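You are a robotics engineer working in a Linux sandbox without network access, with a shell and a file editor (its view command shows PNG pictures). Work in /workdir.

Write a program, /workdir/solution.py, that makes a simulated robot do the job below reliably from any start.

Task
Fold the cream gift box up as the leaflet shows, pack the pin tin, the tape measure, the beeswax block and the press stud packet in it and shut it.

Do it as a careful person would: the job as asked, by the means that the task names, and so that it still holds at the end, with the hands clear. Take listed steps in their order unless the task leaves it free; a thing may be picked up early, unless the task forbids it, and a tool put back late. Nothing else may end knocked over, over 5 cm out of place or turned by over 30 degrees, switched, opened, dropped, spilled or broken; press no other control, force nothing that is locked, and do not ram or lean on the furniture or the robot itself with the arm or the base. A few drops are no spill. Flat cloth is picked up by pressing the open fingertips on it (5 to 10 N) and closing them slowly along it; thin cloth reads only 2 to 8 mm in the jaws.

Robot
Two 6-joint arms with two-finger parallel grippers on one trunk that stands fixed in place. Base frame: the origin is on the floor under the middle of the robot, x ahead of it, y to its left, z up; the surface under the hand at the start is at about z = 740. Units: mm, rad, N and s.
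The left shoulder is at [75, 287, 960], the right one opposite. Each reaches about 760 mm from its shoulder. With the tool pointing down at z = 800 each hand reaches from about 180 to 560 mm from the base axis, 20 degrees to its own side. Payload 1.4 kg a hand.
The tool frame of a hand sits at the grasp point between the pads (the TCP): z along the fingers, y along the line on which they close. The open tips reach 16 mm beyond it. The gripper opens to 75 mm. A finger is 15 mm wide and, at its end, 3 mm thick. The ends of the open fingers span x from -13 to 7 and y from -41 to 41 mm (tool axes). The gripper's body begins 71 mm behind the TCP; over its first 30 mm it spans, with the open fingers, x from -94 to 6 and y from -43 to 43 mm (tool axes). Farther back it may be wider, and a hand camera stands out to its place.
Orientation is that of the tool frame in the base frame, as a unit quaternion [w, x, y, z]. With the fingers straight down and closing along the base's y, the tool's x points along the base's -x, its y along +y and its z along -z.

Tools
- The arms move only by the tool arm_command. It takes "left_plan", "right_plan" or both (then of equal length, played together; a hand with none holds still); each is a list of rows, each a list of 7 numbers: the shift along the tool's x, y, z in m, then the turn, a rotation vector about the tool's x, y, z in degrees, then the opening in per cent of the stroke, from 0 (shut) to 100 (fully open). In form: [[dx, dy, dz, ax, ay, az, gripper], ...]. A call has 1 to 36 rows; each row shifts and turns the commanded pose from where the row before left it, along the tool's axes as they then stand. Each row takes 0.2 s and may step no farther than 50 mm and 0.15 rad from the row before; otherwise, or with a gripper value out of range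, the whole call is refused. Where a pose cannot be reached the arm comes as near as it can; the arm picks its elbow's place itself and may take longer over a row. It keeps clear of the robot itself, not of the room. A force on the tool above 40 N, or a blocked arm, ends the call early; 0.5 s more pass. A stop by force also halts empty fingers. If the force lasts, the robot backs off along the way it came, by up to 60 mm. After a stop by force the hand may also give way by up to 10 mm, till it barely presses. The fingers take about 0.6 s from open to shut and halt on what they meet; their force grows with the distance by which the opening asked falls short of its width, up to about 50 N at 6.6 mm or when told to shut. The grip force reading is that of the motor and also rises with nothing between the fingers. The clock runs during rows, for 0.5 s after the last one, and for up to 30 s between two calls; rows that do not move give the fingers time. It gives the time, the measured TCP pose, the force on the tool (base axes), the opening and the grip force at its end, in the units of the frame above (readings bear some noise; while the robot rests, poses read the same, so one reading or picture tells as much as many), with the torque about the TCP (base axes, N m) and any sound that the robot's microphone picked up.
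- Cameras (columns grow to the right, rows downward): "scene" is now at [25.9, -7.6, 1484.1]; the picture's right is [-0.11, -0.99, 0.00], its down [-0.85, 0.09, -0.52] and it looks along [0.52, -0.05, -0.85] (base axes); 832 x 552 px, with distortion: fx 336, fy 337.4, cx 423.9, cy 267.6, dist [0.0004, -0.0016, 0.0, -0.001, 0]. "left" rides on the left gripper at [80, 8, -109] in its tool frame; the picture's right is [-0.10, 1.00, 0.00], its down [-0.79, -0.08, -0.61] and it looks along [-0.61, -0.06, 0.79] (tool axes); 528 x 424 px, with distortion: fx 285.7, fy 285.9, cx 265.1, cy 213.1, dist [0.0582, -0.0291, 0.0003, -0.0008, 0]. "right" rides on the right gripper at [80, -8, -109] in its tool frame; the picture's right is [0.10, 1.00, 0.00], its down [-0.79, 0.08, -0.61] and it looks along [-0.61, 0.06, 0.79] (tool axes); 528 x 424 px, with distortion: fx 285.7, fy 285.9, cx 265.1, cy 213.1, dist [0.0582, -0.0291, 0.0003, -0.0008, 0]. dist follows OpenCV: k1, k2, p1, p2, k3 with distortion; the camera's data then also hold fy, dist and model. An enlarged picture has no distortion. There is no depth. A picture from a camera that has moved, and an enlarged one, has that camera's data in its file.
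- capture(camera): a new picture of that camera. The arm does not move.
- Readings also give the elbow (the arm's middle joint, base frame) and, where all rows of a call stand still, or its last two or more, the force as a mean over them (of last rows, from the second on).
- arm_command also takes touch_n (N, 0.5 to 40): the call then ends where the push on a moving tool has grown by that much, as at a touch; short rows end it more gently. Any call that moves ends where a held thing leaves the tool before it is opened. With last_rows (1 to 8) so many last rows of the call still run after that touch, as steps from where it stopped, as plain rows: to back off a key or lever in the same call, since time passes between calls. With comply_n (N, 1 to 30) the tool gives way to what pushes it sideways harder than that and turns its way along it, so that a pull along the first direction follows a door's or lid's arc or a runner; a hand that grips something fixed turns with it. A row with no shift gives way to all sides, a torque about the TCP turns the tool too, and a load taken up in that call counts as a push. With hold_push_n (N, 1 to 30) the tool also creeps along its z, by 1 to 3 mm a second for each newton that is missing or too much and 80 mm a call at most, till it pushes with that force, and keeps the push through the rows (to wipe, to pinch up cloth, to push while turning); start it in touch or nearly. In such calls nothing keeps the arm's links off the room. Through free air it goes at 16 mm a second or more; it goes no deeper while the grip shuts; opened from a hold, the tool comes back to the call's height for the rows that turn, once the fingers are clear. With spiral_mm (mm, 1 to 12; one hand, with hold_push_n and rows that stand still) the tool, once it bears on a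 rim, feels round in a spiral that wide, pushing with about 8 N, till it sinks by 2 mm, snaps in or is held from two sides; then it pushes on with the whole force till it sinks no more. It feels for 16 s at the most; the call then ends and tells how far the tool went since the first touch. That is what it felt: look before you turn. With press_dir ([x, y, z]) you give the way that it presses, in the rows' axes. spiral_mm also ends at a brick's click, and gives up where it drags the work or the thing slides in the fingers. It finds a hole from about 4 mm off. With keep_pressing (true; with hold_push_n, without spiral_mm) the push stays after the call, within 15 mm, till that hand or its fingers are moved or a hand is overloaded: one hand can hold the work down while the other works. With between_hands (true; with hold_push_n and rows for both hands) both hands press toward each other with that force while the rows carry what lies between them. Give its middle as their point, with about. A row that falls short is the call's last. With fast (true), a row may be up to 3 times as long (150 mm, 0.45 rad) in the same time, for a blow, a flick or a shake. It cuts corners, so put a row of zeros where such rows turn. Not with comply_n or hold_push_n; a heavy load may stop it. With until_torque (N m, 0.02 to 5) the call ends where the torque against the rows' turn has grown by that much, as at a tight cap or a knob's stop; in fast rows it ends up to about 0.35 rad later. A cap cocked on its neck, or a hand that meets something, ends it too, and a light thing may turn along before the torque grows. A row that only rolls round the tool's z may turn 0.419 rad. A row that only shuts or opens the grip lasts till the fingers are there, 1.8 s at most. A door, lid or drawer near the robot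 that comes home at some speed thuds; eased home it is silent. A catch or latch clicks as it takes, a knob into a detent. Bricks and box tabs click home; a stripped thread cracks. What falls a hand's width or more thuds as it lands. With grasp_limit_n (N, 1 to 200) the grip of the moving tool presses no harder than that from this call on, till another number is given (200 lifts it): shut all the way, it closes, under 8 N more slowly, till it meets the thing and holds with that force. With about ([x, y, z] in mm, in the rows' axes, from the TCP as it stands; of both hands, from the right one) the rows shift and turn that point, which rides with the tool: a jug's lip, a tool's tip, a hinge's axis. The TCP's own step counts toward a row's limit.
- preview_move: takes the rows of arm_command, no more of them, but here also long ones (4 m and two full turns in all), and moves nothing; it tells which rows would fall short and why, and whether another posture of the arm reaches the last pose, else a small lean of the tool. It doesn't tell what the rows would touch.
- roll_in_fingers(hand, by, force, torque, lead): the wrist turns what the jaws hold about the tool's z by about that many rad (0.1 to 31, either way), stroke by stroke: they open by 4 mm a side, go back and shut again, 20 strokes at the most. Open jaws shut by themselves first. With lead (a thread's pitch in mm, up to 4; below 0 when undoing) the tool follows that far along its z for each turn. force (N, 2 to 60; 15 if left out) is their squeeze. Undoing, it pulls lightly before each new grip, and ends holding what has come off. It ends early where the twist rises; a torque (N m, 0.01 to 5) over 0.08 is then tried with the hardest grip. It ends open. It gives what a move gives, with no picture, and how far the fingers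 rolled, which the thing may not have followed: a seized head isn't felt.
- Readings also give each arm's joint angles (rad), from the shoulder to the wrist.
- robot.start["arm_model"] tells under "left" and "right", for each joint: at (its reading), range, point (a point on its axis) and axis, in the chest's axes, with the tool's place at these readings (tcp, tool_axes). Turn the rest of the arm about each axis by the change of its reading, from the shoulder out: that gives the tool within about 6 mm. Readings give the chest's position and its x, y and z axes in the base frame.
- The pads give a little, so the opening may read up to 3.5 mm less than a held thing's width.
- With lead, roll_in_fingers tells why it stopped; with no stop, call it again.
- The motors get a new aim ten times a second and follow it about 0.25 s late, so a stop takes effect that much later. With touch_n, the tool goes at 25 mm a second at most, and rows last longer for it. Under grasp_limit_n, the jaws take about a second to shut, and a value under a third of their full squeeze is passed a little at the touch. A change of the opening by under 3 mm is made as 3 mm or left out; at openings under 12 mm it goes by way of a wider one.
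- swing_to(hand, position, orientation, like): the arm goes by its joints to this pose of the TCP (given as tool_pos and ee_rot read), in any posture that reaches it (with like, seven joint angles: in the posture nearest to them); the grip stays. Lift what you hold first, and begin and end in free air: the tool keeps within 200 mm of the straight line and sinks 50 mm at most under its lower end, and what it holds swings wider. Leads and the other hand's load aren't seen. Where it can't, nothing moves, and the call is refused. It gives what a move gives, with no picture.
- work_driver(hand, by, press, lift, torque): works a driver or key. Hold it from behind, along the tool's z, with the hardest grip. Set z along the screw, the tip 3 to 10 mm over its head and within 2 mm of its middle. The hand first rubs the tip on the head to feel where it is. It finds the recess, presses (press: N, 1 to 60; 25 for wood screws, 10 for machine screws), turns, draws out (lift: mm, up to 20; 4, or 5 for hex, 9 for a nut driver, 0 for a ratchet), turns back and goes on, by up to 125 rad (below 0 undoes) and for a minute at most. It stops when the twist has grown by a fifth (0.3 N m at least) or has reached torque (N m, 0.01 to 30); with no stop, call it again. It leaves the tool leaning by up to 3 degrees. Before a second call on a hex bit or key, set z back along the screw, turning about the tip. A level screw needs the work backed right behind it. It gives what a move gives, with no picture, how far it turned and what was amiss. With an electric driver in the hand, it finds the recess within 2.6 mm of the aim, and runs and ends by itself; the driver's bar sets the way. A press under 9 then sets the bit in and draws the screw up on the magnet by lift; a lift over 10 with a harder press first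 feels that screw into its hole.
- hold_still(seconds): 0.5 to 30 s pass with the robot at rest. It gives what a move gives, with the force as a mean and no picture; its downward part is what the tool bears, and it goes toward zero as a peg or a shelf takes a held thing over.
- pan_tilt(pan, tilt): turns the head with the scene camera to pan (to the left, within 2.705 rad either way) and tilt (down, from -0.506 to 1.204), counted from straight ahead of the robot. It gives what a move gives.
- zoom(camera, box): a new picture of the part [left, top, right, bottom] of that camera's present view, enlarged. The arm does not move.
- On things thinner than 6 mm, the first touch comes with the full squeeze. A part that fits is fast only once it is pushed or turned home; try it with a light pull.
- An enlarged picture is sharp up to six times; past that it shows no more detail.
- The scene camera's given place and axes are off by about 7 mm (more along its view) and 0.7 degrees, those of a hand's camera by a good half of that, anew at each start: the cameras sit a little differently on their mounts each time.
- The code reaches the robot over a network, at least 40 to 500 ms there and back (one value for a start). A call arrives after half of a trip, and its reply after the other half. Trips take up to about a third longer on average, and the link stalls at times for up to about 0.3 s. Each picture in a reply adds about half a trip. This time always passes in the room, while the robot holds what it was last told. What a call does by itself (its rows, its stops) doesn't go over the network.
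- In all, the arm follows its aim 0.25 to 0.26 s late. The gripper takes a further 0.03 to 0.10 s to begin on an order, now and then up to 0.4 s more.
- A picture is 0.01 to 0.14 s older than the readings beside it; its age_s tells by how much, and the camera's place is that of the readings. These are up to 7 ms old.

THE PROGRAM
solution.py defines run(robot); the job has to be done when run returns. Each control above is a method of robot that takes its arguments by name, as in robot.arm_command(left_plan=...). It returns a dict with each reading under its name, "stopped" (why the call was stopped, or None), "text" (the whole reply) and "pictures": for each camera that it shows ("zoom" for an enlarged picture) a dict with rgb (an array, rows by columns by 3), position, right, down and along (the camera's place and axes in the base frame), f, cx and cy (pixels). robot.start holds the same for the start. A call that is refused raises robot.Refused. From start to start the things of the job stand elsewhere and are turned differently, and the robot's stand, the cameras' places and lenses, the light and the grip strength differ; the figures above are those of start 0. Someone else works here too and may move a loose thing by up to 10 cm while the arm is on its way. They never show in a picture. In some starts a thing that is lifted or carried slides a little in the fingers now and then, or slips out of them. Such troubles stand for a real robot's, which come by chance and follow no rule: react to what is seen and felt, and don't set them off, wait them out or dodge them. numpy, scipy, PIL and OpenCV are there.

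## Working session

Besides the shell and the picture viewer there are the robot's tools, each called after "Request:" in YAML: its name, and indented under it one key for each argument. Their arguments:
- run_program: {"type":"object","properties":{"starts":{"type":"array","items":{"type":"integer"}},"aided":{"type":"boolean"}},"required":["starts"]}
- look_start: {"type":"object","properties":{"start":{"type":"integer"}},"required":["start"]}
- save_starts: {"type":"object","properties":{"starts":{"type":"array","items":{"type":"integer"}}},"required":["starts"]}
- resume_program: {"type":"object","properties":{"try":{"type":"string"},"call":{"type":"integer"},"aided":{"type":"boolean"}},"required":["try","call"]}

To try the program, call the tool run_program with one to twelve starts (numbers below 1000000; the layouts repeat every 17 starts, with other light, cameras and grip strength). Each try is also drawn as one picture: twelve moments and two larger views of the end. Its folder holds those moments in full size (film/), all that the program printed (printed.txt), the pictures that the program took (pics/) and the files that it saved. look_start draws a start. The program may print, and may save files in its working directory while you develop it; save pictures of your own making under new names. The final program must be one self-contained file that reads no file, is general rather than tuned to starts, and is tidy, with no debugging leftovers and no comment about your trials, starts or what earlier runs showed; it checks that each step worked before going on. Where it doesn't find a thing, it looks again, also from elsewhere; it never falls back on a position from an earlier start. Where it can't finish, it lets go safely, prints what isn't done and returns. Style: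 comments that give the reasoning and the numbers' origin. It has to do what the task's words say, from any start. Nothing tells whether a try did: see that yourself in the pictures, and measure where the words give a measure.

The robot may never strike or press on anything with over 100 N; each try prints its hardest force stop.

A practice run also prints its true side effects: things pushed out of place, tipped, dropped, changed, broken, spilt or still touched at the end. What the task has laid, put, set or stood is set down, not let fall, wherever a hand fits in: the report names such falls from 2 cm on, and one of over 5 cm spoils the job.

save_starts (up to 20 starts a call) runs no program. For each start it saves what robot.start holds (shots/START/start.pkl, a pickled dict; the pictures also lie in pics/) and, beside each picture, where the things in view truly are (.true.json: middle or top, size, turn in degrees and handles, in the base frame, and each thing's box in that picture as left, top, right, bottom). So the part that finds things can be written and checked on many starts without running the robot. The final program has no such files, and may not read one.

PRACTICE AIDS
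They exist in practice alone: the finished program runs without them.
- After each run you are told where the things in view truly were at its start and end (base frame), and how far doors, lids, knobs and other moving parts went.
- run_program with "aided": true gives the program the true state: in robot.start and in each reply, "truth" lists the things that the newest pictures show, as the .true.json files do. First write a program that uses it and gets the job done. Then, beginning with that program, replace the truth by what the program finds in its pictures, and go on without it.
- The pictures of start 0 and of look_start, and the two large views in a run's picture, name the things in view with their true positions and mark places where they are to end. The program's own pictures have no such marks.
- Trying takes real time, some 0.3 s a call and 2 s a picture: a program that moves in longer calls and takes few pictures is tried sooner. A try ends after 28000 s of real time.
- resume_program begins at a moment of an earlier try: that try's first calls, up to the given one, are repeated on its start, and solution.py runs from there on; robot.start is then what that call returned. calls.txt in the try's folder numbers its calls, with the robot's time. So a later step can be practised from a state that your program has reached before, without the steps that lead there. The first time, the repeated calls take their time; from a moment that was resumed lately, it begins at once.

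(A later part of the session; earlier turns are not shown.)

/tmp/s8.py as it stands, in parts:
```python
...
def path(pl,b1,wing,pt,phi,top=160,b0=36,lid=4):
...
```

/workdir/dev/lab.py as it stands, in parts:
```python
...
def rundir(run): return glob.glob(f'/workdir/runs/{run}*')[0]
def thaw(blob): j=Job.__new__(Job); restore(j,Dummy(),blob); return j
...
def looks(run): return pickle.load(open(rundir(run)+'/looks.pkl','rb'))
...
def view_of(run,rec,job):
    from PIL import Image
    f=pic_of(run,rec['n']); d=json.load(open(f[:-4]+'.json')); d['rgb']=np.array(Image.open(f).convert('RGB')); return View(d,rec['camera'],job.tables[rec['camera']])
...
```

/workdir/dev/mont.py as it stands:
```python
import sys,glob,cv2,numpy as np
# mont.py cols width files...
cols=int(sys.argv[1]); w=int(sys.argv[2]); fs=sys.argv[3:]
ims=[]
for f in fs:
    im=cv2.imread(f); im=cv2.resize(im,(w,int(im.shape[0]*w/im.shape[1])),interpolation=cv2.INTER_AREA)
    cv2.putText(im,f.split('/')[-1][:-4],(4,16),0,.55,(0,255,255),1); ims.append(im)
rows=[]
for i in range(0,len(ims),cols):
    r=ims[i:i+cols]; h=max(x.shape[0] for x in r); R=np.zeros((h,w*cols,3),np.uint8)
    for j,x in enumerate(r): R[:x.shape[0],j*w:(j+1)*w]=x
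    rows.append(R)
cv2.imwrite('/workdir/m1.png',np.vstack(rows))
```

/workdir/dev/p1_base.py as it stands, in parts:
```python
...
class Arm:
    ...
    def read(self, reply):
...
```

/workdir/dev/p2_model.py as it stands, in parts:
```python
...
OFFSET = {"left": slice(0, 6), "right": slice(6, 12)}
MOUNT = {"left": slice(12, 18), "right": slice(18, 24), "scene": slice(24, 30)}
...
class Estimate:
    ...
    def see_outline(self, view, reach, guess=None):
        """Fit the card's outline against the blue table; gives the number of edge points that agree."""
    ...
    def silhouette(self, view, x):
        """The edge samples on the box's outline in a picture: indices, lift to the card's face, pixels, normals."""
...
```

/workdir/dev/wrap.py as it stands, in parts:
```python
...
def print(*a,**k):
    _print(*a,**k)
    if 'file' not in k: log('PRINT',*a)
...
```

```bash
cd /workdir; sed -n '/STEP 0/,/STEP 3/p' runs/078_start1713/log.txt | cut -c1-200; sed -n '/STEP 4/,$p' runs/078_start1713/log.txt | cut -c1-230 | grep -v "^  File\|^    " | head -120
```

```text
== STEP 0 find the flat box (call 0, cpu 1)
1 2 park  L[331 381 220] e[ 0.8  1.  -0.2] f w75.0 
2 6 park  R[ 299 -483  220] e[-1.5 -2.6  0.1] f w75.0 
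3 7 turn_head pan_tilt 
4 7 turn_head capture 
    see_box 371
5 7 look zoom 
   LOOK [ 403.  -185.9   -8.3] d[10.  -0.9  0.7]
== STEP 1 calibrate the arms (call 5, cpu 6)
6 15 calibrate  R[ 12 -58 128] e[ 3.7  1.7 -1.8] f w75.0 
7 16 calibrate  R[  9 -59 129] e[ 0.2  0.5 -0.7] f w75.0 
8 16 calibrate capture 
    see_outline 134 [-18. -30. -25.  78.  -1.  24.] [ 399.2 -182.2   -8.2]
9 19 calibrate  R[ 44 -94 110] e[-0.2  0.3 -0.3] f w75.0 
10 19 calibrate capture 
    see_outline 58 [-34. -59.  25.  61.  -9.  13.] [ 393.2 -188.8   -8.4]
11 24 calibrate  R[  -4 -102  111] e[ 1.  -0.5  1.1] f w75.0 
12 24 calibrate capture 
    see_outline 83 [-45. -33. -17.  61. -24. -14.] [ 403.6 -188.4   -7.8]
13 28 calibrate  R[  17 -119   91] e[ 1.  -0.3  0.6] f w75.0 
14 28 calibrate capture 
    see_outline 17 [-56. -45.   2.  58. -26. -24.] [ 398.9 -192.4   -7.9]
15 30 park  R[ -58 -301  218] e[ 0.6 -2.7 -1.5] f w75.0 
16 34 calibrate  L[-27  26 129] e[-1.6 -1.9 -1.4] f w75.0 
17 34 calibrate capture 
    see_outline 214 [  8.   9.  -5. -36.  24.  12.] [ 399.1 -191.8   -7.9]
18 38 calibrate  L[  6  60 106] e[-0.6  0.4 -4.1] f w75.0 
19 39 calibrate  L[  7  60 106] e[-0.4  0.5 -3.9] f w75.0 
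20 40 calibrate  L[  8  59 112] e[ 1.1 -1.   1.7] f w75.0 
21 40 calibrate capture 
    see_outline 172 [ 13.   4.   2. -33.  25.  13.] [ 399.3 -191.3   -7.9]
22 44 calibrate  L[-25  38 110] e[0.1 0.9 0.2] f w75.0 
23 44 calibrate capture 
    see_outline 158 [ 14.   3.   5. -38.  25.  13.] [ 399.3 -191.3   -8. ]
24 48 calibrate  L[-9 58 91] e[-0.3 -1.1  1. ] f w75.0 
25 48 calibrate capture 
    see_outline 160 [ 11.   8.  -5. -33.  19.   4.] [ 400.3 -192.    -8.3]
26 53 park  L[-151  557  219] e[ 1.4  1.1 -1.3] f w75.0 
== STEP 2 choose the place of work (call 26, cpu 8)
27 53 choose_place zoom 
== STEP 3 clear the place of work (call 27, cpu 8)
== STEP 4 slide the box there (call 75, cpu 11)
76 132 slide_blank  L[ -1  55 109] e[-1.2 -0.2 -1.2] f w0.0 R[   0 -212  109] e[-0.1 -2.3 -0.5] f w0.0 
77 132 look zoom 
   LOOK [ 400.6 -192.    -8.3] d[ 7.6 -7.   0.7]
78 134 slide_blank  L[-2 54 13] e[-1.3 -0.7  2.6] f w0.0 R[  -5 -211   16] e[-5.2 -1.1  5.7] f w0.0 
79 135 slide_blank  L[-1 55 11] e[-0.5 -0.3  0.7] f w0.0 R[  -5 -211   15] e[-4.9 -0.9  4.8] f w0.0 
80 136 slide_blank  R[  -5 -211   14] e[-4.6 -0.8  4.3] f w0.0 
81 137 slide_blank  R[  -5 -211   14] e[-4.7 -1.   4. ] f w0.0 
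82 139 slide_blank  L[-5 58  2] e[-4.3  3.5  0.4] f[ 0.  0. -5.] w0.0 R[  -7 -211   10] e[-6.6 -1.   8.4] f[ 0.  0. -5.] w0.0 
83 141 drag  L[-20  81   1] e[-2.8  3.9 -0.5] f[-1.4  2.1 -5. ] w0.0 R[  -5 -208   13] e[ -7.1 -16.4  10.9] f[ 1.1  2.3 -5. ] w0.0 
84 143 drag  L[-27  93   1] e[ 0.5 -0.7 -1.2] f[-1.3  2.1 -5. ] w0.0 R[  -3 -204   12] e[-19.3 -44.2  10.3] f[ 1.   2.3 -5. ] w0.0 
85 145 drag  L[-40 118   1] e[ 0.8  3.6 -1. ] f[-1.4  2.1 -5. ] w0.0 R[  14 -176   13] e[-21.4 -51.   10.9] f[ 1.   2.3 -5. ] w0.0 
86 147 drag  L[-55 134   1] e[-1.5  4.  -1.2] f[-1.7  1.9 -5. ] w0.0 R[  28 -151   13] e[-18.8 -49.8  11.5] f[ 0.7  2.4 -5. ] w0.0 
87 148 drag  L[-43 121   5] e[ 9.6 -8.1  3.4] f[ 1.5 -1.4 -5. ] w0.0 R[  28 -151   13] e[-18.7 -50.   11.5] f[ 0.2  2.5 -5. ] w0.0 
88 150 drag  L[-64 141   1] e[-5.2  4.9 -0.9] f[-1.7  1.9 -5. ] w0.0 R[  28 -150   14] e[-18.7 -49.2  11.6] f[ 0.2  2.5 -5. ] w0.0 
89 151 drag  L[-57 135   1] e[-4.9  3.9 -0.9] f[ 2.  -1.5 -5. ] w0.0 R[  28 -150   14] e[-18.6 -49.2  11.5] f[ 0.2  2.5 -5. ] w0.0 
90 151 look zoom 
91 151 look zoom 
   LOOK [ 404.  -152.7   -0.4] d[ 7.  -6.7  0.6]
92 154 drag  L[-65 121   1] e[-3.4  1.8 -0.8] f[-1.9  1.6 -5. ] w0.0 R[   5 -190   14] e[ -5.4 -20.1  12.2] f[ 0.7  2.4 -5. ] w0.0 
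93 156 drag  L[-82 137   1] e[-2.6  2.1 -1.3] f[-1.9  1.7 -5. ] w0.0 R[  10 -181   14] e[ -9.9 -47.3  11.7] f[ 0.6  2.4 -5. ] w0.0 
94 158 drag  L[-77 130   4] e[ 2.  -3.9  1.9] f[ 0.4 -0.9 -5. ] w0.0 R[  13 -177   16] e[-11.  -51.1  14.2] f[ 0.5  2.5 -5. ] w0.0  stopped in row 5 (right hand): the force on the tool passed its limit at 40 N (the readings are fr
Traceback (most recent call last):
<run_path>.Trouble: stopped in row 5 (right hand): the force on the tool passed its limit at 40 N (the readings are from after the stop); the commanded pose is now the measured one

PRINT Trying to slide the box there: stopped in row 5 (right hand): the force on the tool passed its limit at 40 N (the readings are from after the stop); the commanded pose is now the measured one
-- stand_back (call 94)
95 158 stand_back  L[-77 129   4] e[ 0.1  0.2 -0. ] f w0.0 
96 160 stand_back  L[-77 129   4] e[ 0.2  0.4 -0. ] f w16.1 
97 161 stand_back  R[  12 -180   17] e[-0.1 -0.9 -0.1] f w0.0 
98 163 stand_back  R[  12 -185   19] e[ 0.  -6.   1.8] f w15.9 
99 164 stand_back  L[-84 137  46] e[0.5 0.1 3. ] f w16.1 
100 168 park  L[-79 535 219] e[-1.   2.6 -0.7] f w74.5 
101 170 stand_back  R[   3 -173   55] e[-0.6 -2.9 -0.2] f w16.1 
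102 172 park  R[-104 -330  215] e[-2.8 -2.3 -4.9] f w74.5 
== STEP 4 slide the box there (call 102, cpu 12)
103 177 slide_blank  L[ -5  56 108] e[-4.7  1.3 -2.4] f w0.0 R[   3 -211  106] e[ 2.5 -1.3 -3.5] f w0.0 
104 177 look zoom 
   LOOK [ 404.3 -137.6    2.1] d[ 6.3 -6.6  1.1]
105 178 slide_blank  L[ -3  59 107] e[-2.5  3.5 -3.3] f w0.0 R[  -1 -211  106] e[-0.5 -1.2 -3.7] f w0.0 
106 178 look zoom 
   LOOK [ 404.4 -137.5    2.1] d[ 6.4 -6.5  1.1]
107 181 slide_blank  L[-3 59  7] e[-2.7  4.  -2.9] f w0.0 R[  -5 -210   16] e[-4.6 -0.4  6. ] f w0.0 
108 182 slide_blank  L[ 2 54  8] e[ 1.6 -1.1 -1.6] f w0.0 R[  -5 -211   15] e[-4.6 -0.5  5.5] f w0.0 
109 183 slide_blank  L[-1 57  6] e[-0.6  1.7 -4.1] f w0.0 R[  -5 -211   15] e[-4.7 -0.5  5.3] f w0.0 
110 184 slide_blank  L[-1 56  7] e[-0.8  1.2 -2.9] f w0.0 R[  -5 -210   15] e[-4.8 -0.2  5. ] f w0.0 
111 186 slide_blank  L[-4 60  1] e[-4.3  5.1 -0.8] f[ 0.  0. -5.] w0.0 R[  -5 -210   13] e[-5.2 -0.1 10.9] f[ 0.  0. -5.] w0.0 
112 188 drag  L[-24  78   1] e[-4.4  4.6 -1. ] f[-1.8  1.7 -5. ] w0.0 R[  -4 -208   15] e[ -3.  -12.   12.5] f[ 0.7  2.4 -5. ] w0.0 
113 189 drag  L[-33  87   1] e[-2.1  2.3 -1.1] f[-1.9  1.6 -5. ] w0.0 R[  -3 -204   14] e[ -7.7 -31.   11.5] f[ 0.6  2.4 -5. ] w0.0 
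114 191 drag  L[-34  85   1] e[-1.9  0.7 -1.3] f[-0.5  0.4 -5. ] w0.0 R[  -3 -203   13] e[-11.  -42.6  11.4] f[ 0.6  2.4 -5. ] w0.0 
115 192 drag  L[-34  89   1] e[-1.8  3.5 -0.9] f[-0.3  1.5 -5. ] w0.0 R[  -3 -203   13] e[-13.8 -42.5  11.5] f[ 0.6  2.4 -5. ] w0.0 
116 194 drag  L[-39  79   2] e[-7.4 -5.8 -0.4] f[-0.2 -1.8 -5. ] w0.0 R[  -3 -203   13] e[-16.6 -42.4  11.4] f[ 0.6  2.4 -5. ] w0.0 
117 194 look zoom 
   LOOK [ 403.1 -136.3    2.5] d[ 6.1 -6.3  0.5]
118 196 drag  L[-58  94   1] e[-5.   4.7 -0.9] f[-2.   1.5 -5. ] w0.0 R[  -3 -205   15] e[ -3.  -14.4  12.6] f[ 0.6  2.4 -5. ] w0.0 
119 197 drag  L[-68 100   1] e[-3.4  3.6 -0.8] f[-2.1  1.3 -5. ] w0.0 R[  -3 -203   13] e[ -7.6 -35.4  11.4] f[ 0.5  2.4 -5. ] w0.0 
120 199 drag  L[-67  99   1] e[-3.1  2.7 -0.7] f[ 0.3 -0.7 -5. ] w0.0 R[  -3 -201   13] e[-10.8 -45.4  11.3] f[ 0.5  2.4 -5. ] w0.0 
121 200 drag  L[-67  99   1] e[-2.6  2.6 -0.6] f[-0.1  0.5 -5. ] w0.0 R[  -3 -202   13] e[-13.5 -45.3  11.2] f[ 0.5  2.4 -5. ] w0.0 
122 201 drag  L[-68  99   1] e[-2.9  2.1 -0.6] f[-0.4  0.3 -5. ] w0.0 R[  -2 -201   13] e[-16.  -45.1  11.4] f[ 0.5  2.4 -5. ] w0.0 
123 201 look zoom 
   LOOK [ 401.  -133.9    3.3] d[ 6.  -5.9  0.3]
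124 204 drag  L[-81 108   1] e[-2.1  1.4 -0.7] f[-2.1  1.3 -5. ] w0.0 R[  -3 -205   14] e[ -3.3 -14.   12.5] f[ 0.6  2.4 -5. ] w0.0 
125 205 drag  L[-96 116   2] e[-4.1  2.1 -0.4] f[-2.2  1.2 -5. ] w0.0 R[  -3 -203   14] e[ -7.6 -33.4  11.5] f[ 0.6  2.4 -5. ] w0.0 
126 207 drag  L[-80 111   4] e[10.  -1.4  2. ] f[ 2.3 -1.  -5. ] w0.0 R[  -2 -202   14] e[-10.4 -43.7  11.6] f[ 0.5  2.4 -5. ] w0.0 
127 208 drag  L[-104  122    1] e[-6.4  7.1 -0.5] f[-2.4  0.6 -5. ] w0.0 R[  -2 -201   13] e[-12.3 -42.9  11.4] f[ 0.5  2.4 -5. ] w0.0 
128 210 drag  L[-99 118   1] e[-8.   7.9 -0.8] f[ 2.1 -1.4 -5. ] w0.0 R[  -2 -201   13] e[-14.1 -42.8  11.3] f[ 0.5  2.4 -5. ] w0.0 
129 210 look zoom 
   LOOK [ 397.8 -131.2    4.5] d[ 5.8 -6.2  0.5]
130 214 slide_blank  L[-97 118 115] e[-2.7  0.3  3.4] f w0.0 R[  -2 -207  116] e[ 0.5 -3.3 -7.2] f w0.0 
131 217 slide_blank  L[-28 516 220] e[-0.3  0.6  0.3] f w74.8 R[-126 -344  204] e[ -1.5  -4.  -15.6] f w74.5 
132 217 look zoom 
   LOOK [ 397.8 -131.1    4.5] d[ 5.8 -6.1  0.5]
133 221 slide_blank  L[ -3  57 107] e[-3.4  1.6 -2.9] f w0.0 R[   2 -209   93] e[  2.4   1.3 -17. ] f w0.0 
134 221 look zoom 
   LOOK [ 398.  -131.1    4.5] d[ 6.  -6.1  0.5]
135 224 slide_blank  L[-3 56 11] e[-2.4  0.8  0.7] f w0.0 R[  -2 -208   15] e[-1.7  2.1  5.2] f w0.0 
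136 225 slide_blank  L[-3 56  9] e[-2.3  0.9 -0.5] f w0.0 R[  -2 -208   15] e[-1.8  2.   5.2] f w0.0 
137 226 slide_blank  L[-1 54  9] e[-0.9 -0.8 -0.5] f w0.0 R[  -2 -208   15] e[-1.8  2.   5.2] f w0.0 
138 227 slide_blank  R[  -2 -208   15] e[-1.8  2.   5.2] f w0.0 
139 229 slide_blank  L[-3 57  1] e[-3.2  2.2 -0.8] f[ 0.  0. -5.] w0.0 R[  -2 -208   14] e[-2.1  1.8 11.7] f[ 0.  0. -5.] w0.0 
140 231 drag  L[-24  81   1] e[-1.   2.4 -0.8] f[-1.7  1.8 -5. ] w0.0 R[  -1 -204   14] e[ -4.6 -19.1  12.3] f[ 0.6  2.4 -5. ] w0.0 
141 232 drag  L[-18  66   7] e[  4.4 -11.    5. ] f[ 0.9 -2.  -5. ] w0.0 R[  -1 -203   13] e[ -7.2 -29.1  11.5] f[ 0.6  2.4 -5. ] w0.0 
142 234 drag  L[-30  88   1] e[-4.   3.4 -1. ] f[-0.9  2.3 -5. ] w0.0 R[   0 -201   14] e[ -9.1 -35.9  11.6] f[ 0.6  2.4 -5. ] w0.0 
143 235 drag  L[-27  84   1] e[-5.5  4.4 -0.7] f[ 1.4 -2.1 -5. ] w0.0 R[   0 -201   14] e[-10.7 -35.8  11.6] f[ 0.6  2.4 -5. ] w0.0 
144 235 look zoom 
   LOOK [ 397.1 -129.8    4.8] d[ 5.1 -5.8  0.8]
145 238 drag  L[-52 106   1] e[-4.8  5.2 -0.9] f[-1.9  1.6 -5. ] w0.0 R[   0 -201   14] e[ -4.4 -20.3  12.4] f[ 0.6  2.4 -5. ] w0.0 
146 240 drag  L[-36  88   7] e[ 8.2 -9.6  4.6] f[ 1.7 -1.8 -5. ] w0.0 R[   0 -201   14] e[ -7.2 -32.3  11.5] f[ 0.5  2.4 -5. ] w0.0 
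147 241 drag  L[-56 114   1] e[-4.6  8.1 -1. ] f[-1.6  1.9 -5. ] w0.0 R[   0 -200   14] e[ -9.  -38.6  11.5] f[ 0.6  2.4 -5. ] w0.0 
148 243 drag  L[-52 106   1] e[-5.6  8.4 -0.6] f[ 1.4 -2.1 -5. ] w0.0 R[   0 -200   13] e[-10.5 -38.6  11.5] f[ 0.5  2.4 -5. ] w0.0 
149 243 look zoom 
   LOOK [ 394.5 -127.2    5.7] d[ 5.5 -5.2  0.7]
150 245 drag  L[-73 127   1] e[-6.6  7.6 -0.9] f[-2.   1.5 -5. ] w0.0 R[   0 -202   15] e[ -4.  -18.6  12.5] f[ 0.6  2.4 -5. ] w0.0 
151 247 drag  L[-70 122   1] e[-7.6  7.5 -1.1] f[ 1.6 -1.9 -5. ] w0.0 R[   0 -201   14] e[ -6.5 -29.3  11.8] f[ 0.5  2.4 -5. ] w0.0 
152 248 drag  L[-68 121   1] e[-7.8  7.9 -0.9] f[ 2.  -1.6 -5. ] w0.0 R[   0 -201   14] e[ -8.6 -37.3  11.7] f[ 0.6  2.4 -5. ] w0.0 
153 250 drag  L[-68 121   1] e[-8.4  9.3 -1.3] f[ 1.3 -1.3 -5. ] w0.0 R[   0 -201   14] e[ -9.8 -37.2  11.7] f[ 0.5  2.4 -5. ] w0.0 
154 250 look zoom 
   LOOK [ 393.  -126.     6.2] d[ 5.  -5.   1.2]
155 253 slide_blank  L[-66 122 114] e[-0.9  1.4  3.3] f w0.0 R[   0 -207  115] e[ 0.4 -4.9 -8.2] f w0.0 
156 256 slide_blank  L[ -9 513 221] e[-0.3  2.7  1.4] f w75.0 R[-134 -347  205] e[ -3.2  -4.8 -14.8] f w75.0 
157 256 look zoom 
   LOOK [ 392.9 -125.9    6.2] d[ 4.9 -4.9  1.2]
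158 261 slide_blank  L[ -1  55 108] e[-0.8  0.2 -2.3] f w0.0 R[   0 -210   94] e[ -0.4  -0.5 -15.8] f w0.0 
159 261 look zoom 
   LOOK [ 393.  -125.8    6.2] d[ 5.  -4.8  1.2]
160 263 slide_blank  L[ 0 54 10] e[-0.2 -0.6 -0.5] f w0.0 R[  -7 -209   15] e[-6.8  1.4  5.1] f w0.0 
161 264 slide_blank  R[  -7 -209   15] e[-7.1  1.1  5.3] f w0.0 
162 266 slide_blank  R[  -7 -209   15] e[-6.8  0.9  4.8] f w0.0 
163 267 slide_blank  R[  -6 -209   14] e[-6.4  0.7  4.3] f w0.0 
164 268 slide_blank  L[-3 57  3] e[-2.5  2.1  0.7] f[ 0.  0. -5.] w0.0 R[  -4 -209   17] e[-3.9  1.  14.9] f[ 0.  0. -5.] w0.2  stopped in row 4 (right hand): the force on the tool passed its limit at 46 N (the readings are from a
Traceback (most recent call last):
<run_path>.Trouble: stopped in row 4 (right hand): the force on the tool passed its limit at 46 N (the readings are from after the stop); the commanded pose is now the measured one

PRINT Trying to slide the box there: stopped in row 4 (right hand): the force on the tool passed its limit at 46 N (the readings are from after the stop); the commanded pose is now the measured one
-- stand_back (call 164)
165 269 stand_back  L[-4 57  2] e[ 0.1 -0.1  0.2] f w0.0 
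166 271 stand_back  L[-4 56  3] e[ 0.1 -0.4  0.7] f w16.1 
167 272 stand_back  R[  -4 -208   17] e[0. 0. 0.] f w0.0 
168 274 stand_back  R[  -3 -208   18] e[ 0.7 -0.2  1.4] f w16.1 
169 276 stand_back  L[-8 62 43] e[ 1.7 -2.4  2.3] f w16.1 
```

```bash
cd /workdir; sed -n 140,400p dev/p2_model.py; cat dev/ov.py; cat dev/pic.py
```

```text
        # The floor's tiles differ from the card, lit or shaded, only in this mix: 0.22 against 0.11.
        rust, lit = cv2.blur(red + 0.6 * blue, (3, 3)), green > -0.45
        self.card = (self.warm > 0.46) & (blue < -0.2) & (blue > -0.85) & (red > 0.12) & (rust < 0.165) & lit
        self.floor = (self.warm > 0.46) & (rust > 0.185) & (rust < 0.3) & lit
        self.f = np.array([picture["f"], picture.get("fy", picture["f"])])
        self.centre = np.array([picture["cx"], picture["cy"]])
        self.dist = np.array(picture.get("dist", np.zeros(5)))
        self.p = np.array(picture["position"], float)
        self.R = Rotation.from_matrix(np.c_[picture["right"], picture["down"], picture["along"]]).as_matrix()

    def pixels(self, points):
        """Pixels of points given in the camera's axes."""
        x, y = np.moveaxis(points[..., :2] / np.maximum(points[..., 2:], 1.0), -1, 0)
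        k1, k2, p1, p2, _ = self.dist
        r2 = np.minimum(x * x + y * y, 2.0)     # the lens model holds only inside the picture
        g = 1 + k1 * r2 + k2 * r2 * r2
        return self.centre + self.f * np.stack([x * g + 2 * p1 * x * y + p2 * (r2 + 2 * x * x),
                                                y * g + 2 * p2 * x * y + p1 * (r2 + 2 * y * y)], -1)

    def share(self, item):
        """For each pixel, how much of a thing's tint it has; -1 where it has another hue."""
        tint = np.float32(item.tint)
        share = self.tint @ tint / (tint @ tint)
        off = np.linalg.norm(self.tint - share[..., None] * tint, axis=-1) / np.linalg.norm(tint)
        return np.where(off < item.stray * np.abs(share) + 0.04 / np.linalg.norm(tint), share, -1)

    def inside(self, px, margin=3):
        size = np.array(self.rgb.shape[1::-1])
        return np.all((px > margin) & (px < size - 1 - margin), -1)


def sample(image, px):
    px = px.astype(np.float32)
    return cv2.remap(image, px[..., 0], px[..., 1], cv2.INTER_LINEAR, borderMode=cv2.BORDER_REPLICATE)


# The estimate's parts: joint offsets and camera mounts (shift, turn), the box's x, y and turn, its creases,
# and what a single picture's camera pose is off by beyond that.
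OFFSET = {"left": slice(0, 6), "right": slice(6, 12)}
MOUNT = {"left": slice(12, 18), "right": slice(18, 24), "scene": slice(24, 30)}
PLACE, FOLDS, JITTER = slice(30, 33), slice(33, 33 + len(CREASES)), slice(33 + len(CREASES), 39 + len(CREASES))
APEX = np.array([[6.3, -39.0, 15.0], [6.3, 39.0, 15.0]])    # the open fingers' ends as the hand camera sees them


class Estimate:
    """An iterated Kalman filter over the robot's errors and the box's state, fed with edges in pictures."""

    def __init__(self, rig):
        self.rig = rig
        self.x, spread = np.zeros(JITTER.stop), np.full(JITTER.stop, 1e-4)
        for side in SIDES:
            spread[OFFSET[side]] = [0.02, 0.03, 0.03, 0.05, 0.04, 0.05]
            spread[MOUNT[side]] = [4, 4, 4, 0.006, 0.006, 0.006]
        spread[MOUNT["scene"]] = [6, 6, 9, 0.011, 0.011, 0.011]
        self.P = np.diag(spread ** 2)
        self.seen = self.x[FOLDS].copy()        # the creases at the last look

    def forget(self, part, spread, value=None):
        self.P[part, :] = self.P[:, part] = 0
        index = np.arange(len(self.x))[part]
        self.P[index, index] = np.square(spread)
        if value is not None:
            self.x[part] = value

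    def loosen(self, part, spread):
        index = np.arange(len(self.x))[part]
        self.P[index, index] += np.square(spread)

    def camera_pose(self, view, x=None):
        x = self.x if x is None else x
        p, R, mount = view.p, view.R, x[MOUNT[view.camera]]
        p, R = p + R @ mount[:3], R @ turn(mount[3:])
        if view.camera in SIDES:
            arm = self.rig.arms[view.camera]
            (p0, R0), (p1, R1) = arm.fk(arm.q)[:2], arm.fk(arm.true_q(x[OFFSET[view.camera]]))[:2]
            step = turn(x[JITTER][3:]) @ R1 @ R0.T
            p, R = p1 + x[JITTER][:3] + step @ (p - p0), step @ R
        return p, R

    def edge_points(self, x, chosen, lift):
        frames = panel_frames(x[PLACE], x[FOLDS])
        R, t = (np.array([f[k] for f in frames.values()])[EDGE_PANEL[chosen]] for k in (0, 1))
        return np.einsum("nij,nj->ni", R, EDGE_POINT[chosen] + lift) + t

    def update(self, residual, parts, x, noise, robust=True):
        """Gauss-Newton on the prior and robustly weighted residuals; gives the new state and its covariance."""
        index = np.concatenate([np.arange(len(x))[part] for part in parts])
        information = np.linalg.inv(self.P)
        for _ in range(2):
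            e = residual(x)
            J = np.zeros((len(e), len(x)))
            for i in index:
                nudged = x.copy()
                nudged[i] += 1e-4
                J[:, i] = (residual(nudged) - e) / 1e-4
            step = np.zeros(len(x))
            for _ in range(4):
                w = 1 / (1 + robust * ((e + J @ step) / noise) ** 2) ** 2 / noise ** 2
                H = J.T @ (w[:, None] * J) + information
                step = -np.linalg.solve(H, J.T @ (w * e) + information @ (x - self.x))
            x = x + step
        return x, np.linalg.inv(H)

    def accept(self, x, P):
        self.x, self.P = x, (P + P.T) / 2
        for side, arm in self.rig.arms.items():
            # The arm stays where it is, so its way point moves with the new offsets.
            q = arm.ik(arm.way.p, arm.way.R, arm.aim + arm.offset)
            p, R = arm.fk(q - arm.offset + x[OFFSET[side]])[:2]
            arm.offset, arm.way = x[OFFSET[side]].copy(), arm.way._replace(p=p, R=R)

    def see_fingertips(self, view):
        """The open fingers' ends in a hand's picture tell where its camera sits."""
        arm = self.rig.arms[view.camera]
        p, R = arm.fk(arm.q)[:2]
        points = (p + (APEX - TIP) @ R.T - view.p) @ view.R

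        def predict(x):
            mount = x[MOUNT[view.camera]]
            return view.pixels((points - mount[:3]) @ turn(mount[3:]))

        found = [finger_apex(view.rgb.max(2).astype(np.float32), px) for px in predict(self.x)]
        if any(px is None for px in found):
            return False
        self.accept(*self.update(lambda x: (predict(x) - found).ravel(), [MOUNT[view.camera]], self.x, 1.0, False))
        return True

    def see_outline(self, view, reach, guess=None):
        """Fit the card's outline against the blue table; gives the number of edge points that agree."""
        self.forget(JITTER, [0.8] * 3 + [0.003] * 3, 0.0)
        red, light = np.exp(view.log[..., 0]), np.exp(view.log[..., 1])
        parts = [MOUNT[view.camera], PLACE, FOLDS]
        if view.camera in SIDES:
            parts += [OFFSET[view.camera], JITTER]
        x = self.x if guess is None else guess
        for span in [s for s in (48, 24, 12, 6, 4) if s <= reach]:
            chosen, lift, px, normal = self.silhouette(view, x)
            if len(px) < 20:
                return 0
            t = np.arange(-span - 3, span + 3.1, 0.5)
            line = px[:, None] + normal[:, None] * t[:, None]
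            w, l, r = (sample(image, line) for image in (view.warm, light, red))
            # Card inside, table outside; a much darker outside is a finger.
            step = (r[:, 5:-7] - r[:, 7:-5]) * ((w[:, :-12] > 0.44) & (w[:, 12:] < 0.25)
                                                & (l[:, 12:] > 0.3 * l[:, :-12]))
            k, i = step[:, 1:-1].argmax(1) + 1, np.arange(len(px))
            bend = np.minimum(-1e-3, step[i, k - 1] - 2 * step[i, k] + step[i, k + 1])
            target = px + normal * (t[6:-6][k] + 0.25 * (step[i, k - 1] - step[i, k + 1]) / bend)[:, None]
            good = step[i, k] > 8
            if good.sum() < 20:
                return 0
            chosen, lift, target, normal = chosen[good], lift[good], target[good], normal[good]

            def residual(x):
                p, R = self.camera_pose(view, x)
                return ((view.pixels((self.edge_points(x, chosen, lift) - p) @ R) - target) * normal).sum(1)

            x, P = self.update(residual, parts, x, span / 4)
        self.accept(x, P)
        return int((np.abs(residual(x)) < 1.5).sum())

    def silhouette(self, view, x):
        """The edge samples on the box's outline in a picture: indices, lift to the card's face, pixels, normals."""
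        p, R = self.camera_pose(view, x)
        frames = panel_frames(x[PLACE], x[FOLDS])
        every = np.arange(len(EDGE_POINT))
        point = self.edge_points(x, every, 0.0)
        along, out, up = (self.edge_points(x, every, d) - point for d in (EDGE_ALONG, EDGE_OUT, Z))
        across = np.cross(point - p, along)
        across *= (np.sign((across * out).sum(1)) / np.linalg.norm(across, axis=1))[:, None]
        clear = ~hidden(frames, p, point + 2.5 * across, beyond=True)
        lift = np.sign((across * up).sum(1))[:, None] * Z * CARD / 2
        local = (self.edge_points(x, every, lift) - p) @ R
        px = view.pixels(local)
        tangent = view.pixels(local + along @ R) - px
        normal = np.c_[tangent[:, 1], -tangent[:, 0]] / (np.linalg.norm(tangent, axis=1)[:, None] + 1e-9)
        normal *= np.sign(((view.pixels(local + across @ R) - px) * normal).sum(1))[:, None]
        keep = clear & (local[:, 2] > 30) & view.inside(px)
        return every[keep], lift[keep], px[keep], normal[keep]

    def misfit(self, view):
        """A function of the state: in mm^2, the table and floor that the box would cover less the card."""
        p, R = self.camera_pose(view)
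        area = (2 * np.linalg.norm(np.r_[self.x[PLACE][:2], TABLE_Z] - p) / view.f[0]) ** 2
        evidence = area * (np.float32(view.table | view.floor) - view.card)[::2, ::2]
        # Card before card shows only by its cut edges, which are thin lines poor in blue.
        line = cv2.morphologyEx(view.log[..., 2], cv2.MORPH_BLACKHAT, np.ones((7, 7)))
        amid_card = (cv2.blur(np.float32(view.card), (9, 9)) > 0.3) & (cv2.blur(np.float32(view.table), (9, 9)) < 0.1)
        base = panel_frames(self.x[PLACE], self.x[FOLDS])["base"]
        for slot in SLOTS:      # these are such lines too
            cv2.fillPoly(line, [np.int32(view.pixels((slot @ base[0].T + base[1] - p) @ R).round())], 0)
        line = (cv2.dilate(np.clip(line / 0.4, 0, 1), np.ones((3, 3))) - 0.3) * amid_card
        cut = np.flatnonzero(EDGE_CUT)

        def cost(x, lines):
            frames = panel_frames(x[PLACE], x[FOLDS])
            covered, sunk = np.zeros(evidence.shape, np.uint8), 0.0
            for points in corners(frames):
                cv2.fillPoly(covered, [np.int32(view.pixels((points - p) @ R) * 4)], 1, shift=3)
                sunk += max(0.0, TABLE_Z - 3 - points[:, 2].min())
            total = evidence[covered > 0].sum() + 30 * sunk     # no panel goes through the table
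            if lines:
                points = self.edge_points(x, cut, 0.0)
                points = points[(self.edge_points(x, cut, EDGE_OUT[cut]) - points)[:, 2] > 0.5]     # facing up
                points = points[~hidden(frames, p, points + Z)]
                if len(points):
                    total -= 25 * sample(line, view.pixels((points - p) @ R)[None]).sum()
            return total

        return cost

    def see_box(self, view, anywhere=False):
        """Search for the box's place and its uncertain creases, then fit them finely."""
        misfit, expected, spread = self.misfit(view), self.x[FOLDS].copy(), np.sqrt(np.diag(self.P))[FOLDS]
        moves = np.vstack([np.zeros(3), np.eye(3), -np.eye(3)]) * [1, 1, 0.007]
        unsure = np.flatnonzero(spread > 0.04)

        def cost(x, creases=True):
            # Where nothing shows, a slight pull keeps a crease at what is expected.
            return misfit(x, creases) + 72 * np.log1p(((x[FOLDS] - expected) / (3 * spread))[unsure] ** 2).sum()

        def best(x, index, values, creases=False):
            trials = np.tile(x, (len(values), 1))
            trials[:, index] = values
            return min(trials, key=lambda trial: cost(trial, creases))

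        def climb(x, steps):
            for step in steps:
                x = best(x, PLACE, x[PLACE] + step * moves)
            for i in unsure:
                # A fold may have come to anything between nothing at all and what was meant.
                low, high = np.sort([self.seen[i], expected[i]]) + [-3 * spread[i], 3 * spread[i]]
                x = best(x, FOLDS.start + i, np.arange(max(low, -1.1), min(high, 1.95), 0.03), True)
            return x

        starts = [self.x, self.x.copy()]
        starts[1][FOLDS.start + unsure] = self.seen[unsure]
        if anywhere:
            # The blank is nearly symmetric, so the best place for every heading is followed up.
            starts = [best(self.x, PLACE, [(x, y, yaw) for x in range(260, 600, 45) for y in range(-480, 140, 45)])
                      for yaw in np.arange(-np.pi, np.pi, 0.3)]
        elif np.abs(starts[1] - self.x).max() < 0.3:
            del starts[1]
        found = [climb(climb(x, (24,) * 5 + (12, 12, 12, 6, 6, 6, 3, 3, 3)), (3, 3, 1.5, 1.5)) for x in starts]
        before, fits = (self.x, self.P), [(39, self.x, self.P)]     # fewer than 40 edge points prove nothing
        for x in sorted(found, key=lambda x: cost(x, not anywhere))[:8 if anywhere else 1]:
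            self.x, self.P = (a.copy() for a in before)
            self.loosen(PLACE, x[PLACE] - self.x[PLACE])
            self.x[FOLDS] = x[FOLDS]
            fits.append((self.see_outline(view, 24 if anywhere else 6, x), self.x, self.P))
        count, x, P = max(fits, key=lambda fit: fit[0])
        self.accept(x, P)
        self.seen = x[FOLDS].copy()
        return count

    def from_above(self, view, image, xs, ys, z):
        """An image of a view laid onto the level plane at z, with rows along x; 0 where it is out of view."""
        p, R = self.camera_pose(view)
        local = (np.stack(np.broadcast_arrays(xs[:, None], ys[None], z), -1) - p) @ R
        px = view.pixels(local)
        return sample(image.astype(np.float32), px) * (view.inside(px, 0) & (local[..., 2] > 30))
# ov.py RUN call [crease=deg ...] : the look's picture near the tray with the true model drawn; cost scan of the first crease
exec(open('/workdir/dev/lab.py').read())
run=os.path.basename(rundir(sys.argv[1])); rec=[r for r in looks(run) if r['fn']=='see_box' and r['n']>=int(sys.argv[2])][0]
j=thaw(rec['state']); ang=pickle.loads(rec['state'])[6]; v=view_of(run,rec,j); j.est.see_box(v); x=j.est.x.copy()
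xt=x.copy(); xt[FOLDS]=np.radians([ang.get(k,0) for k in CREASES]); p,R=j.est.camera_pose(v)
S=3; im=cv2.resize(v.rgb,None,fx=S,fy=S,interpolation=cv2.INTER_CUBIC); raw=im.copy()
for xx,c in((xt,(0,255,0)),(x,(255,0,0))):
    for pts in corners(panel_frames(xx[PLACE],xx[FOLDS])): cv2.polylines(im,[np.int32((v.pixels((pts-p)@R)+.5)*S)],True,c,1)
pts=np.array([[u,w,z] for u in(-110,110) for w in(-100,110) for z in(0,60)])@j.axes.T+j.origin; px=np.int32(v.pixels((pts-p)@R)*S); (a,b),(c,d)=np.maximum(px.min(0),0),px.max(0)
o=np.hstack([raw[b:d,a:c],im[b:d,a:c]]); k=min(1,1500/o.shape[1]); cv2.imwrite('/workdir/m1.png',cv2.resize(o,None,fx=k,fy=k,interpolation=cv2.INTER_AREA)[...,::-1])
print(rec['n'],*[f'{SHORT[k]}:{a:.0f}/{b:.0f}' for k,a,b in zip(CREASES,np.degrees(x[FOLDS]),np.degrees(xt[FOLDS])) if abs(a)+abs(b)>5])
for name in sys.argv[3:]:
    cost=j.est.misfit(v); i=FOLDS.start+CREASES.index([k for k in CREASES if SHORT[k]==name][0])
    for xx in(x,xt):
        o=[]
        for a in range(70,112,2): y=xx.copy(); y[i]=np.radians(a); o.append(cost(y,True))
        print(name,*[f'{a}:{c-min(o):.0f}' for a,c in zip(range(70,112,2),o)])
#!/usr/bin/env python3
"""pic.py RUN cols width call... : montage of the pictures taken at or just after these calls"""
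import sys,glob,os,subprocess
run=(glob.glob(f'/workdir/runs/{sys.argv[1]}')+glob.glob(f'/workdir/runs/{sys.argv[1]}_*'))[0]
fs=[f for f in sorted(glob.glob(run+'/pics/*.png'),key=lambda f:int(os.path.basename(f).split('_')[0])) if not os.path.basename(f).startswith('000')]
ns=[int(l.split()[0]) for l in open(run+'/calls.txt') if l.split()[-1] in('zoom','capture')]
m=dict(zip(ns[::-1],fs[::-1])); out=[]
for c in map(int,sys.argv[4:]):
    n=min([k for k in m if k>=c] or [max(m)]); out.append(m[n]); print(n,os.path.basename(m[n]),end='; ')
subprocess.run(['python3','/workdir/dev/mont.py',sys.argv[2],sys.argv[3],*out])
```

```bash
cd /workdir; for d in runs/078_start* runs/076_start*; do echo -n "$d: "; grep see_outline $d/log.txt | awk '{printf "%s ", $2}'; echo; done; python3 dev/pic.py 078_start1713 2 640 8 10 12 14
```

```text
runs/078_start1713: 134 58 83 17 214 172 158 160 
runs/078_start1719: 146 125 150 126 161 134 135 155 135 147 198 138 222 174 164 215 
runs/078_start1720: 138 95 125 124 312 234 219 340 127 143 122 136 171 139 160 186 
runs/078_start1722: 132 180 149 146 216 190 172 217 127 141 123 132 170 153 166 183 
runs/078_start1723: 132 111 167 131 244 185 155 190 128 133 187 134 221 169 156 210 
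runs/078_start1726: 130 169 138 147 237 192 184 223 81 92 165 90 156 134 92 146 
runs/078_start1727: 181 171 139 162 240 210 211 224 131 144 192 134 221 177 165 215 
runs/078_start1730: 129 117 197 139 229 169 161 168 129 144 190 136 225 188 164 219 
runs/078_start1731: 133 102 142 129 311 231 201 330 128 143 119 134 174 147 165 196 
runs/078_start1747: 128 116 188 136 206 173 155 188 127 145 185 135 216 176 157 208 
runs/076_start0: 124 110 164 131 154 146 155 142 125 137 182 129 222 185 163 210 
runs/076_start1: 141 124 201 143 206 171 155 187 135 150 197 140 224 181 163 204 
runs/076_start10: 175 167 139 156 236 203 210 226 126 130 189 134 214 175 164 211 
runs/076_start13: 125 118 182 133 212 181 161 189 127 138 190 128 224 183 164 208 
runs/076_start2: 137 124 150 122 160 134 131 160 122 113 198 121 203 168 142 178 
runs/076_start4: 123 107 163 126 205 173 141 182 127 128 144 130 220 155 159 210 
runs/076_start5: 129 193 155 150 205 179 161 194 129 153 124 134 168 140 158 175 
runs/076_start6: 134 121 200 137 35 192 163 194 133 146 199 142 170 182 148 225 
runs/076_start7: 134 109 188 134 237 184 162 193 116 115 117 128 152 142 163 176 
runs/076_start8: 121 112 137 126 205 167 160 183 116 120 153 129 219 165 158 209 
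8 010_right.png; 10 013_right.png; 12 015_right.png; 14 018_right.png; 
```

```bash
cd /workdir; cat > dev/cal.py <<'EOF'
# cal.py RUN [n views]: replay the first calibration, with overlays before (green) and after (red) each fit
exec(open('/workdir/dev/lab.py').read())
run=os.path.basename(rundir(sys.argv[1])); recs=[r for r in looks(run) if r['fn']=='see_outline' and r['camera']!='scene']
a,b=(map(int,sys.argv[2:4]) if len(sys.argv)>3 else (0,4)); ims=[]
for rec in recs[a:b]:
    j=thaw(rec['state']); v=view_of(run,rec,j); x0=j.est.x.copy(); n=j.est.see_outline(v,48); im=v.rgb.copy()
    im=cv2.resize(im,None,fx=1.5,fy=1.5)
    for x,c in((x0,(0,255,0)),(j.est.x,(255,0,0))):
        _,_,px,_=j.est.silhouette(v,x)
        for p in px: cv2.circle(im,tuple(np.int32(p*1.5)),1,c,-1)
    print(rec['n'],n,len(px),(j.est.x[OFFSET[v.camera]]*1000).round(),j.est.x[MOUNT[v.camera]][:3],j.est.x[MOUNT[v.camera]][3:]*1000); ims.append(im)
cv2.imwrite('/workdir/m1.png',np.vstack([np.hstack(ims[i:i+2]) for i in range(0,len(ims),2)])[...,::-1])
EOF
python3 dev/cal.py 078_start1713
```

```text
8 134 162 [-18. -30. -25.  78.  -1.  24.] [ 3.4 -0.9 25.6] [  2.1   5.9 -29.9]
10 58 139 [-34. -59.  25.  61.  -9.  13.] [ 4.5 -0.8 25.4] [  2.4  -3.6 -32.2]
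12 83 207 [-45. -33. -17.  61. -24. -14.] [ 6.5  0.2 25. ] [ 11.4 -20.  -37.9]
14 17 137 [-56. -45.   2.  58. -26. -24.] [ 6.7  0.3 24.6] [ 12.2 -20.5 -38.9]
```

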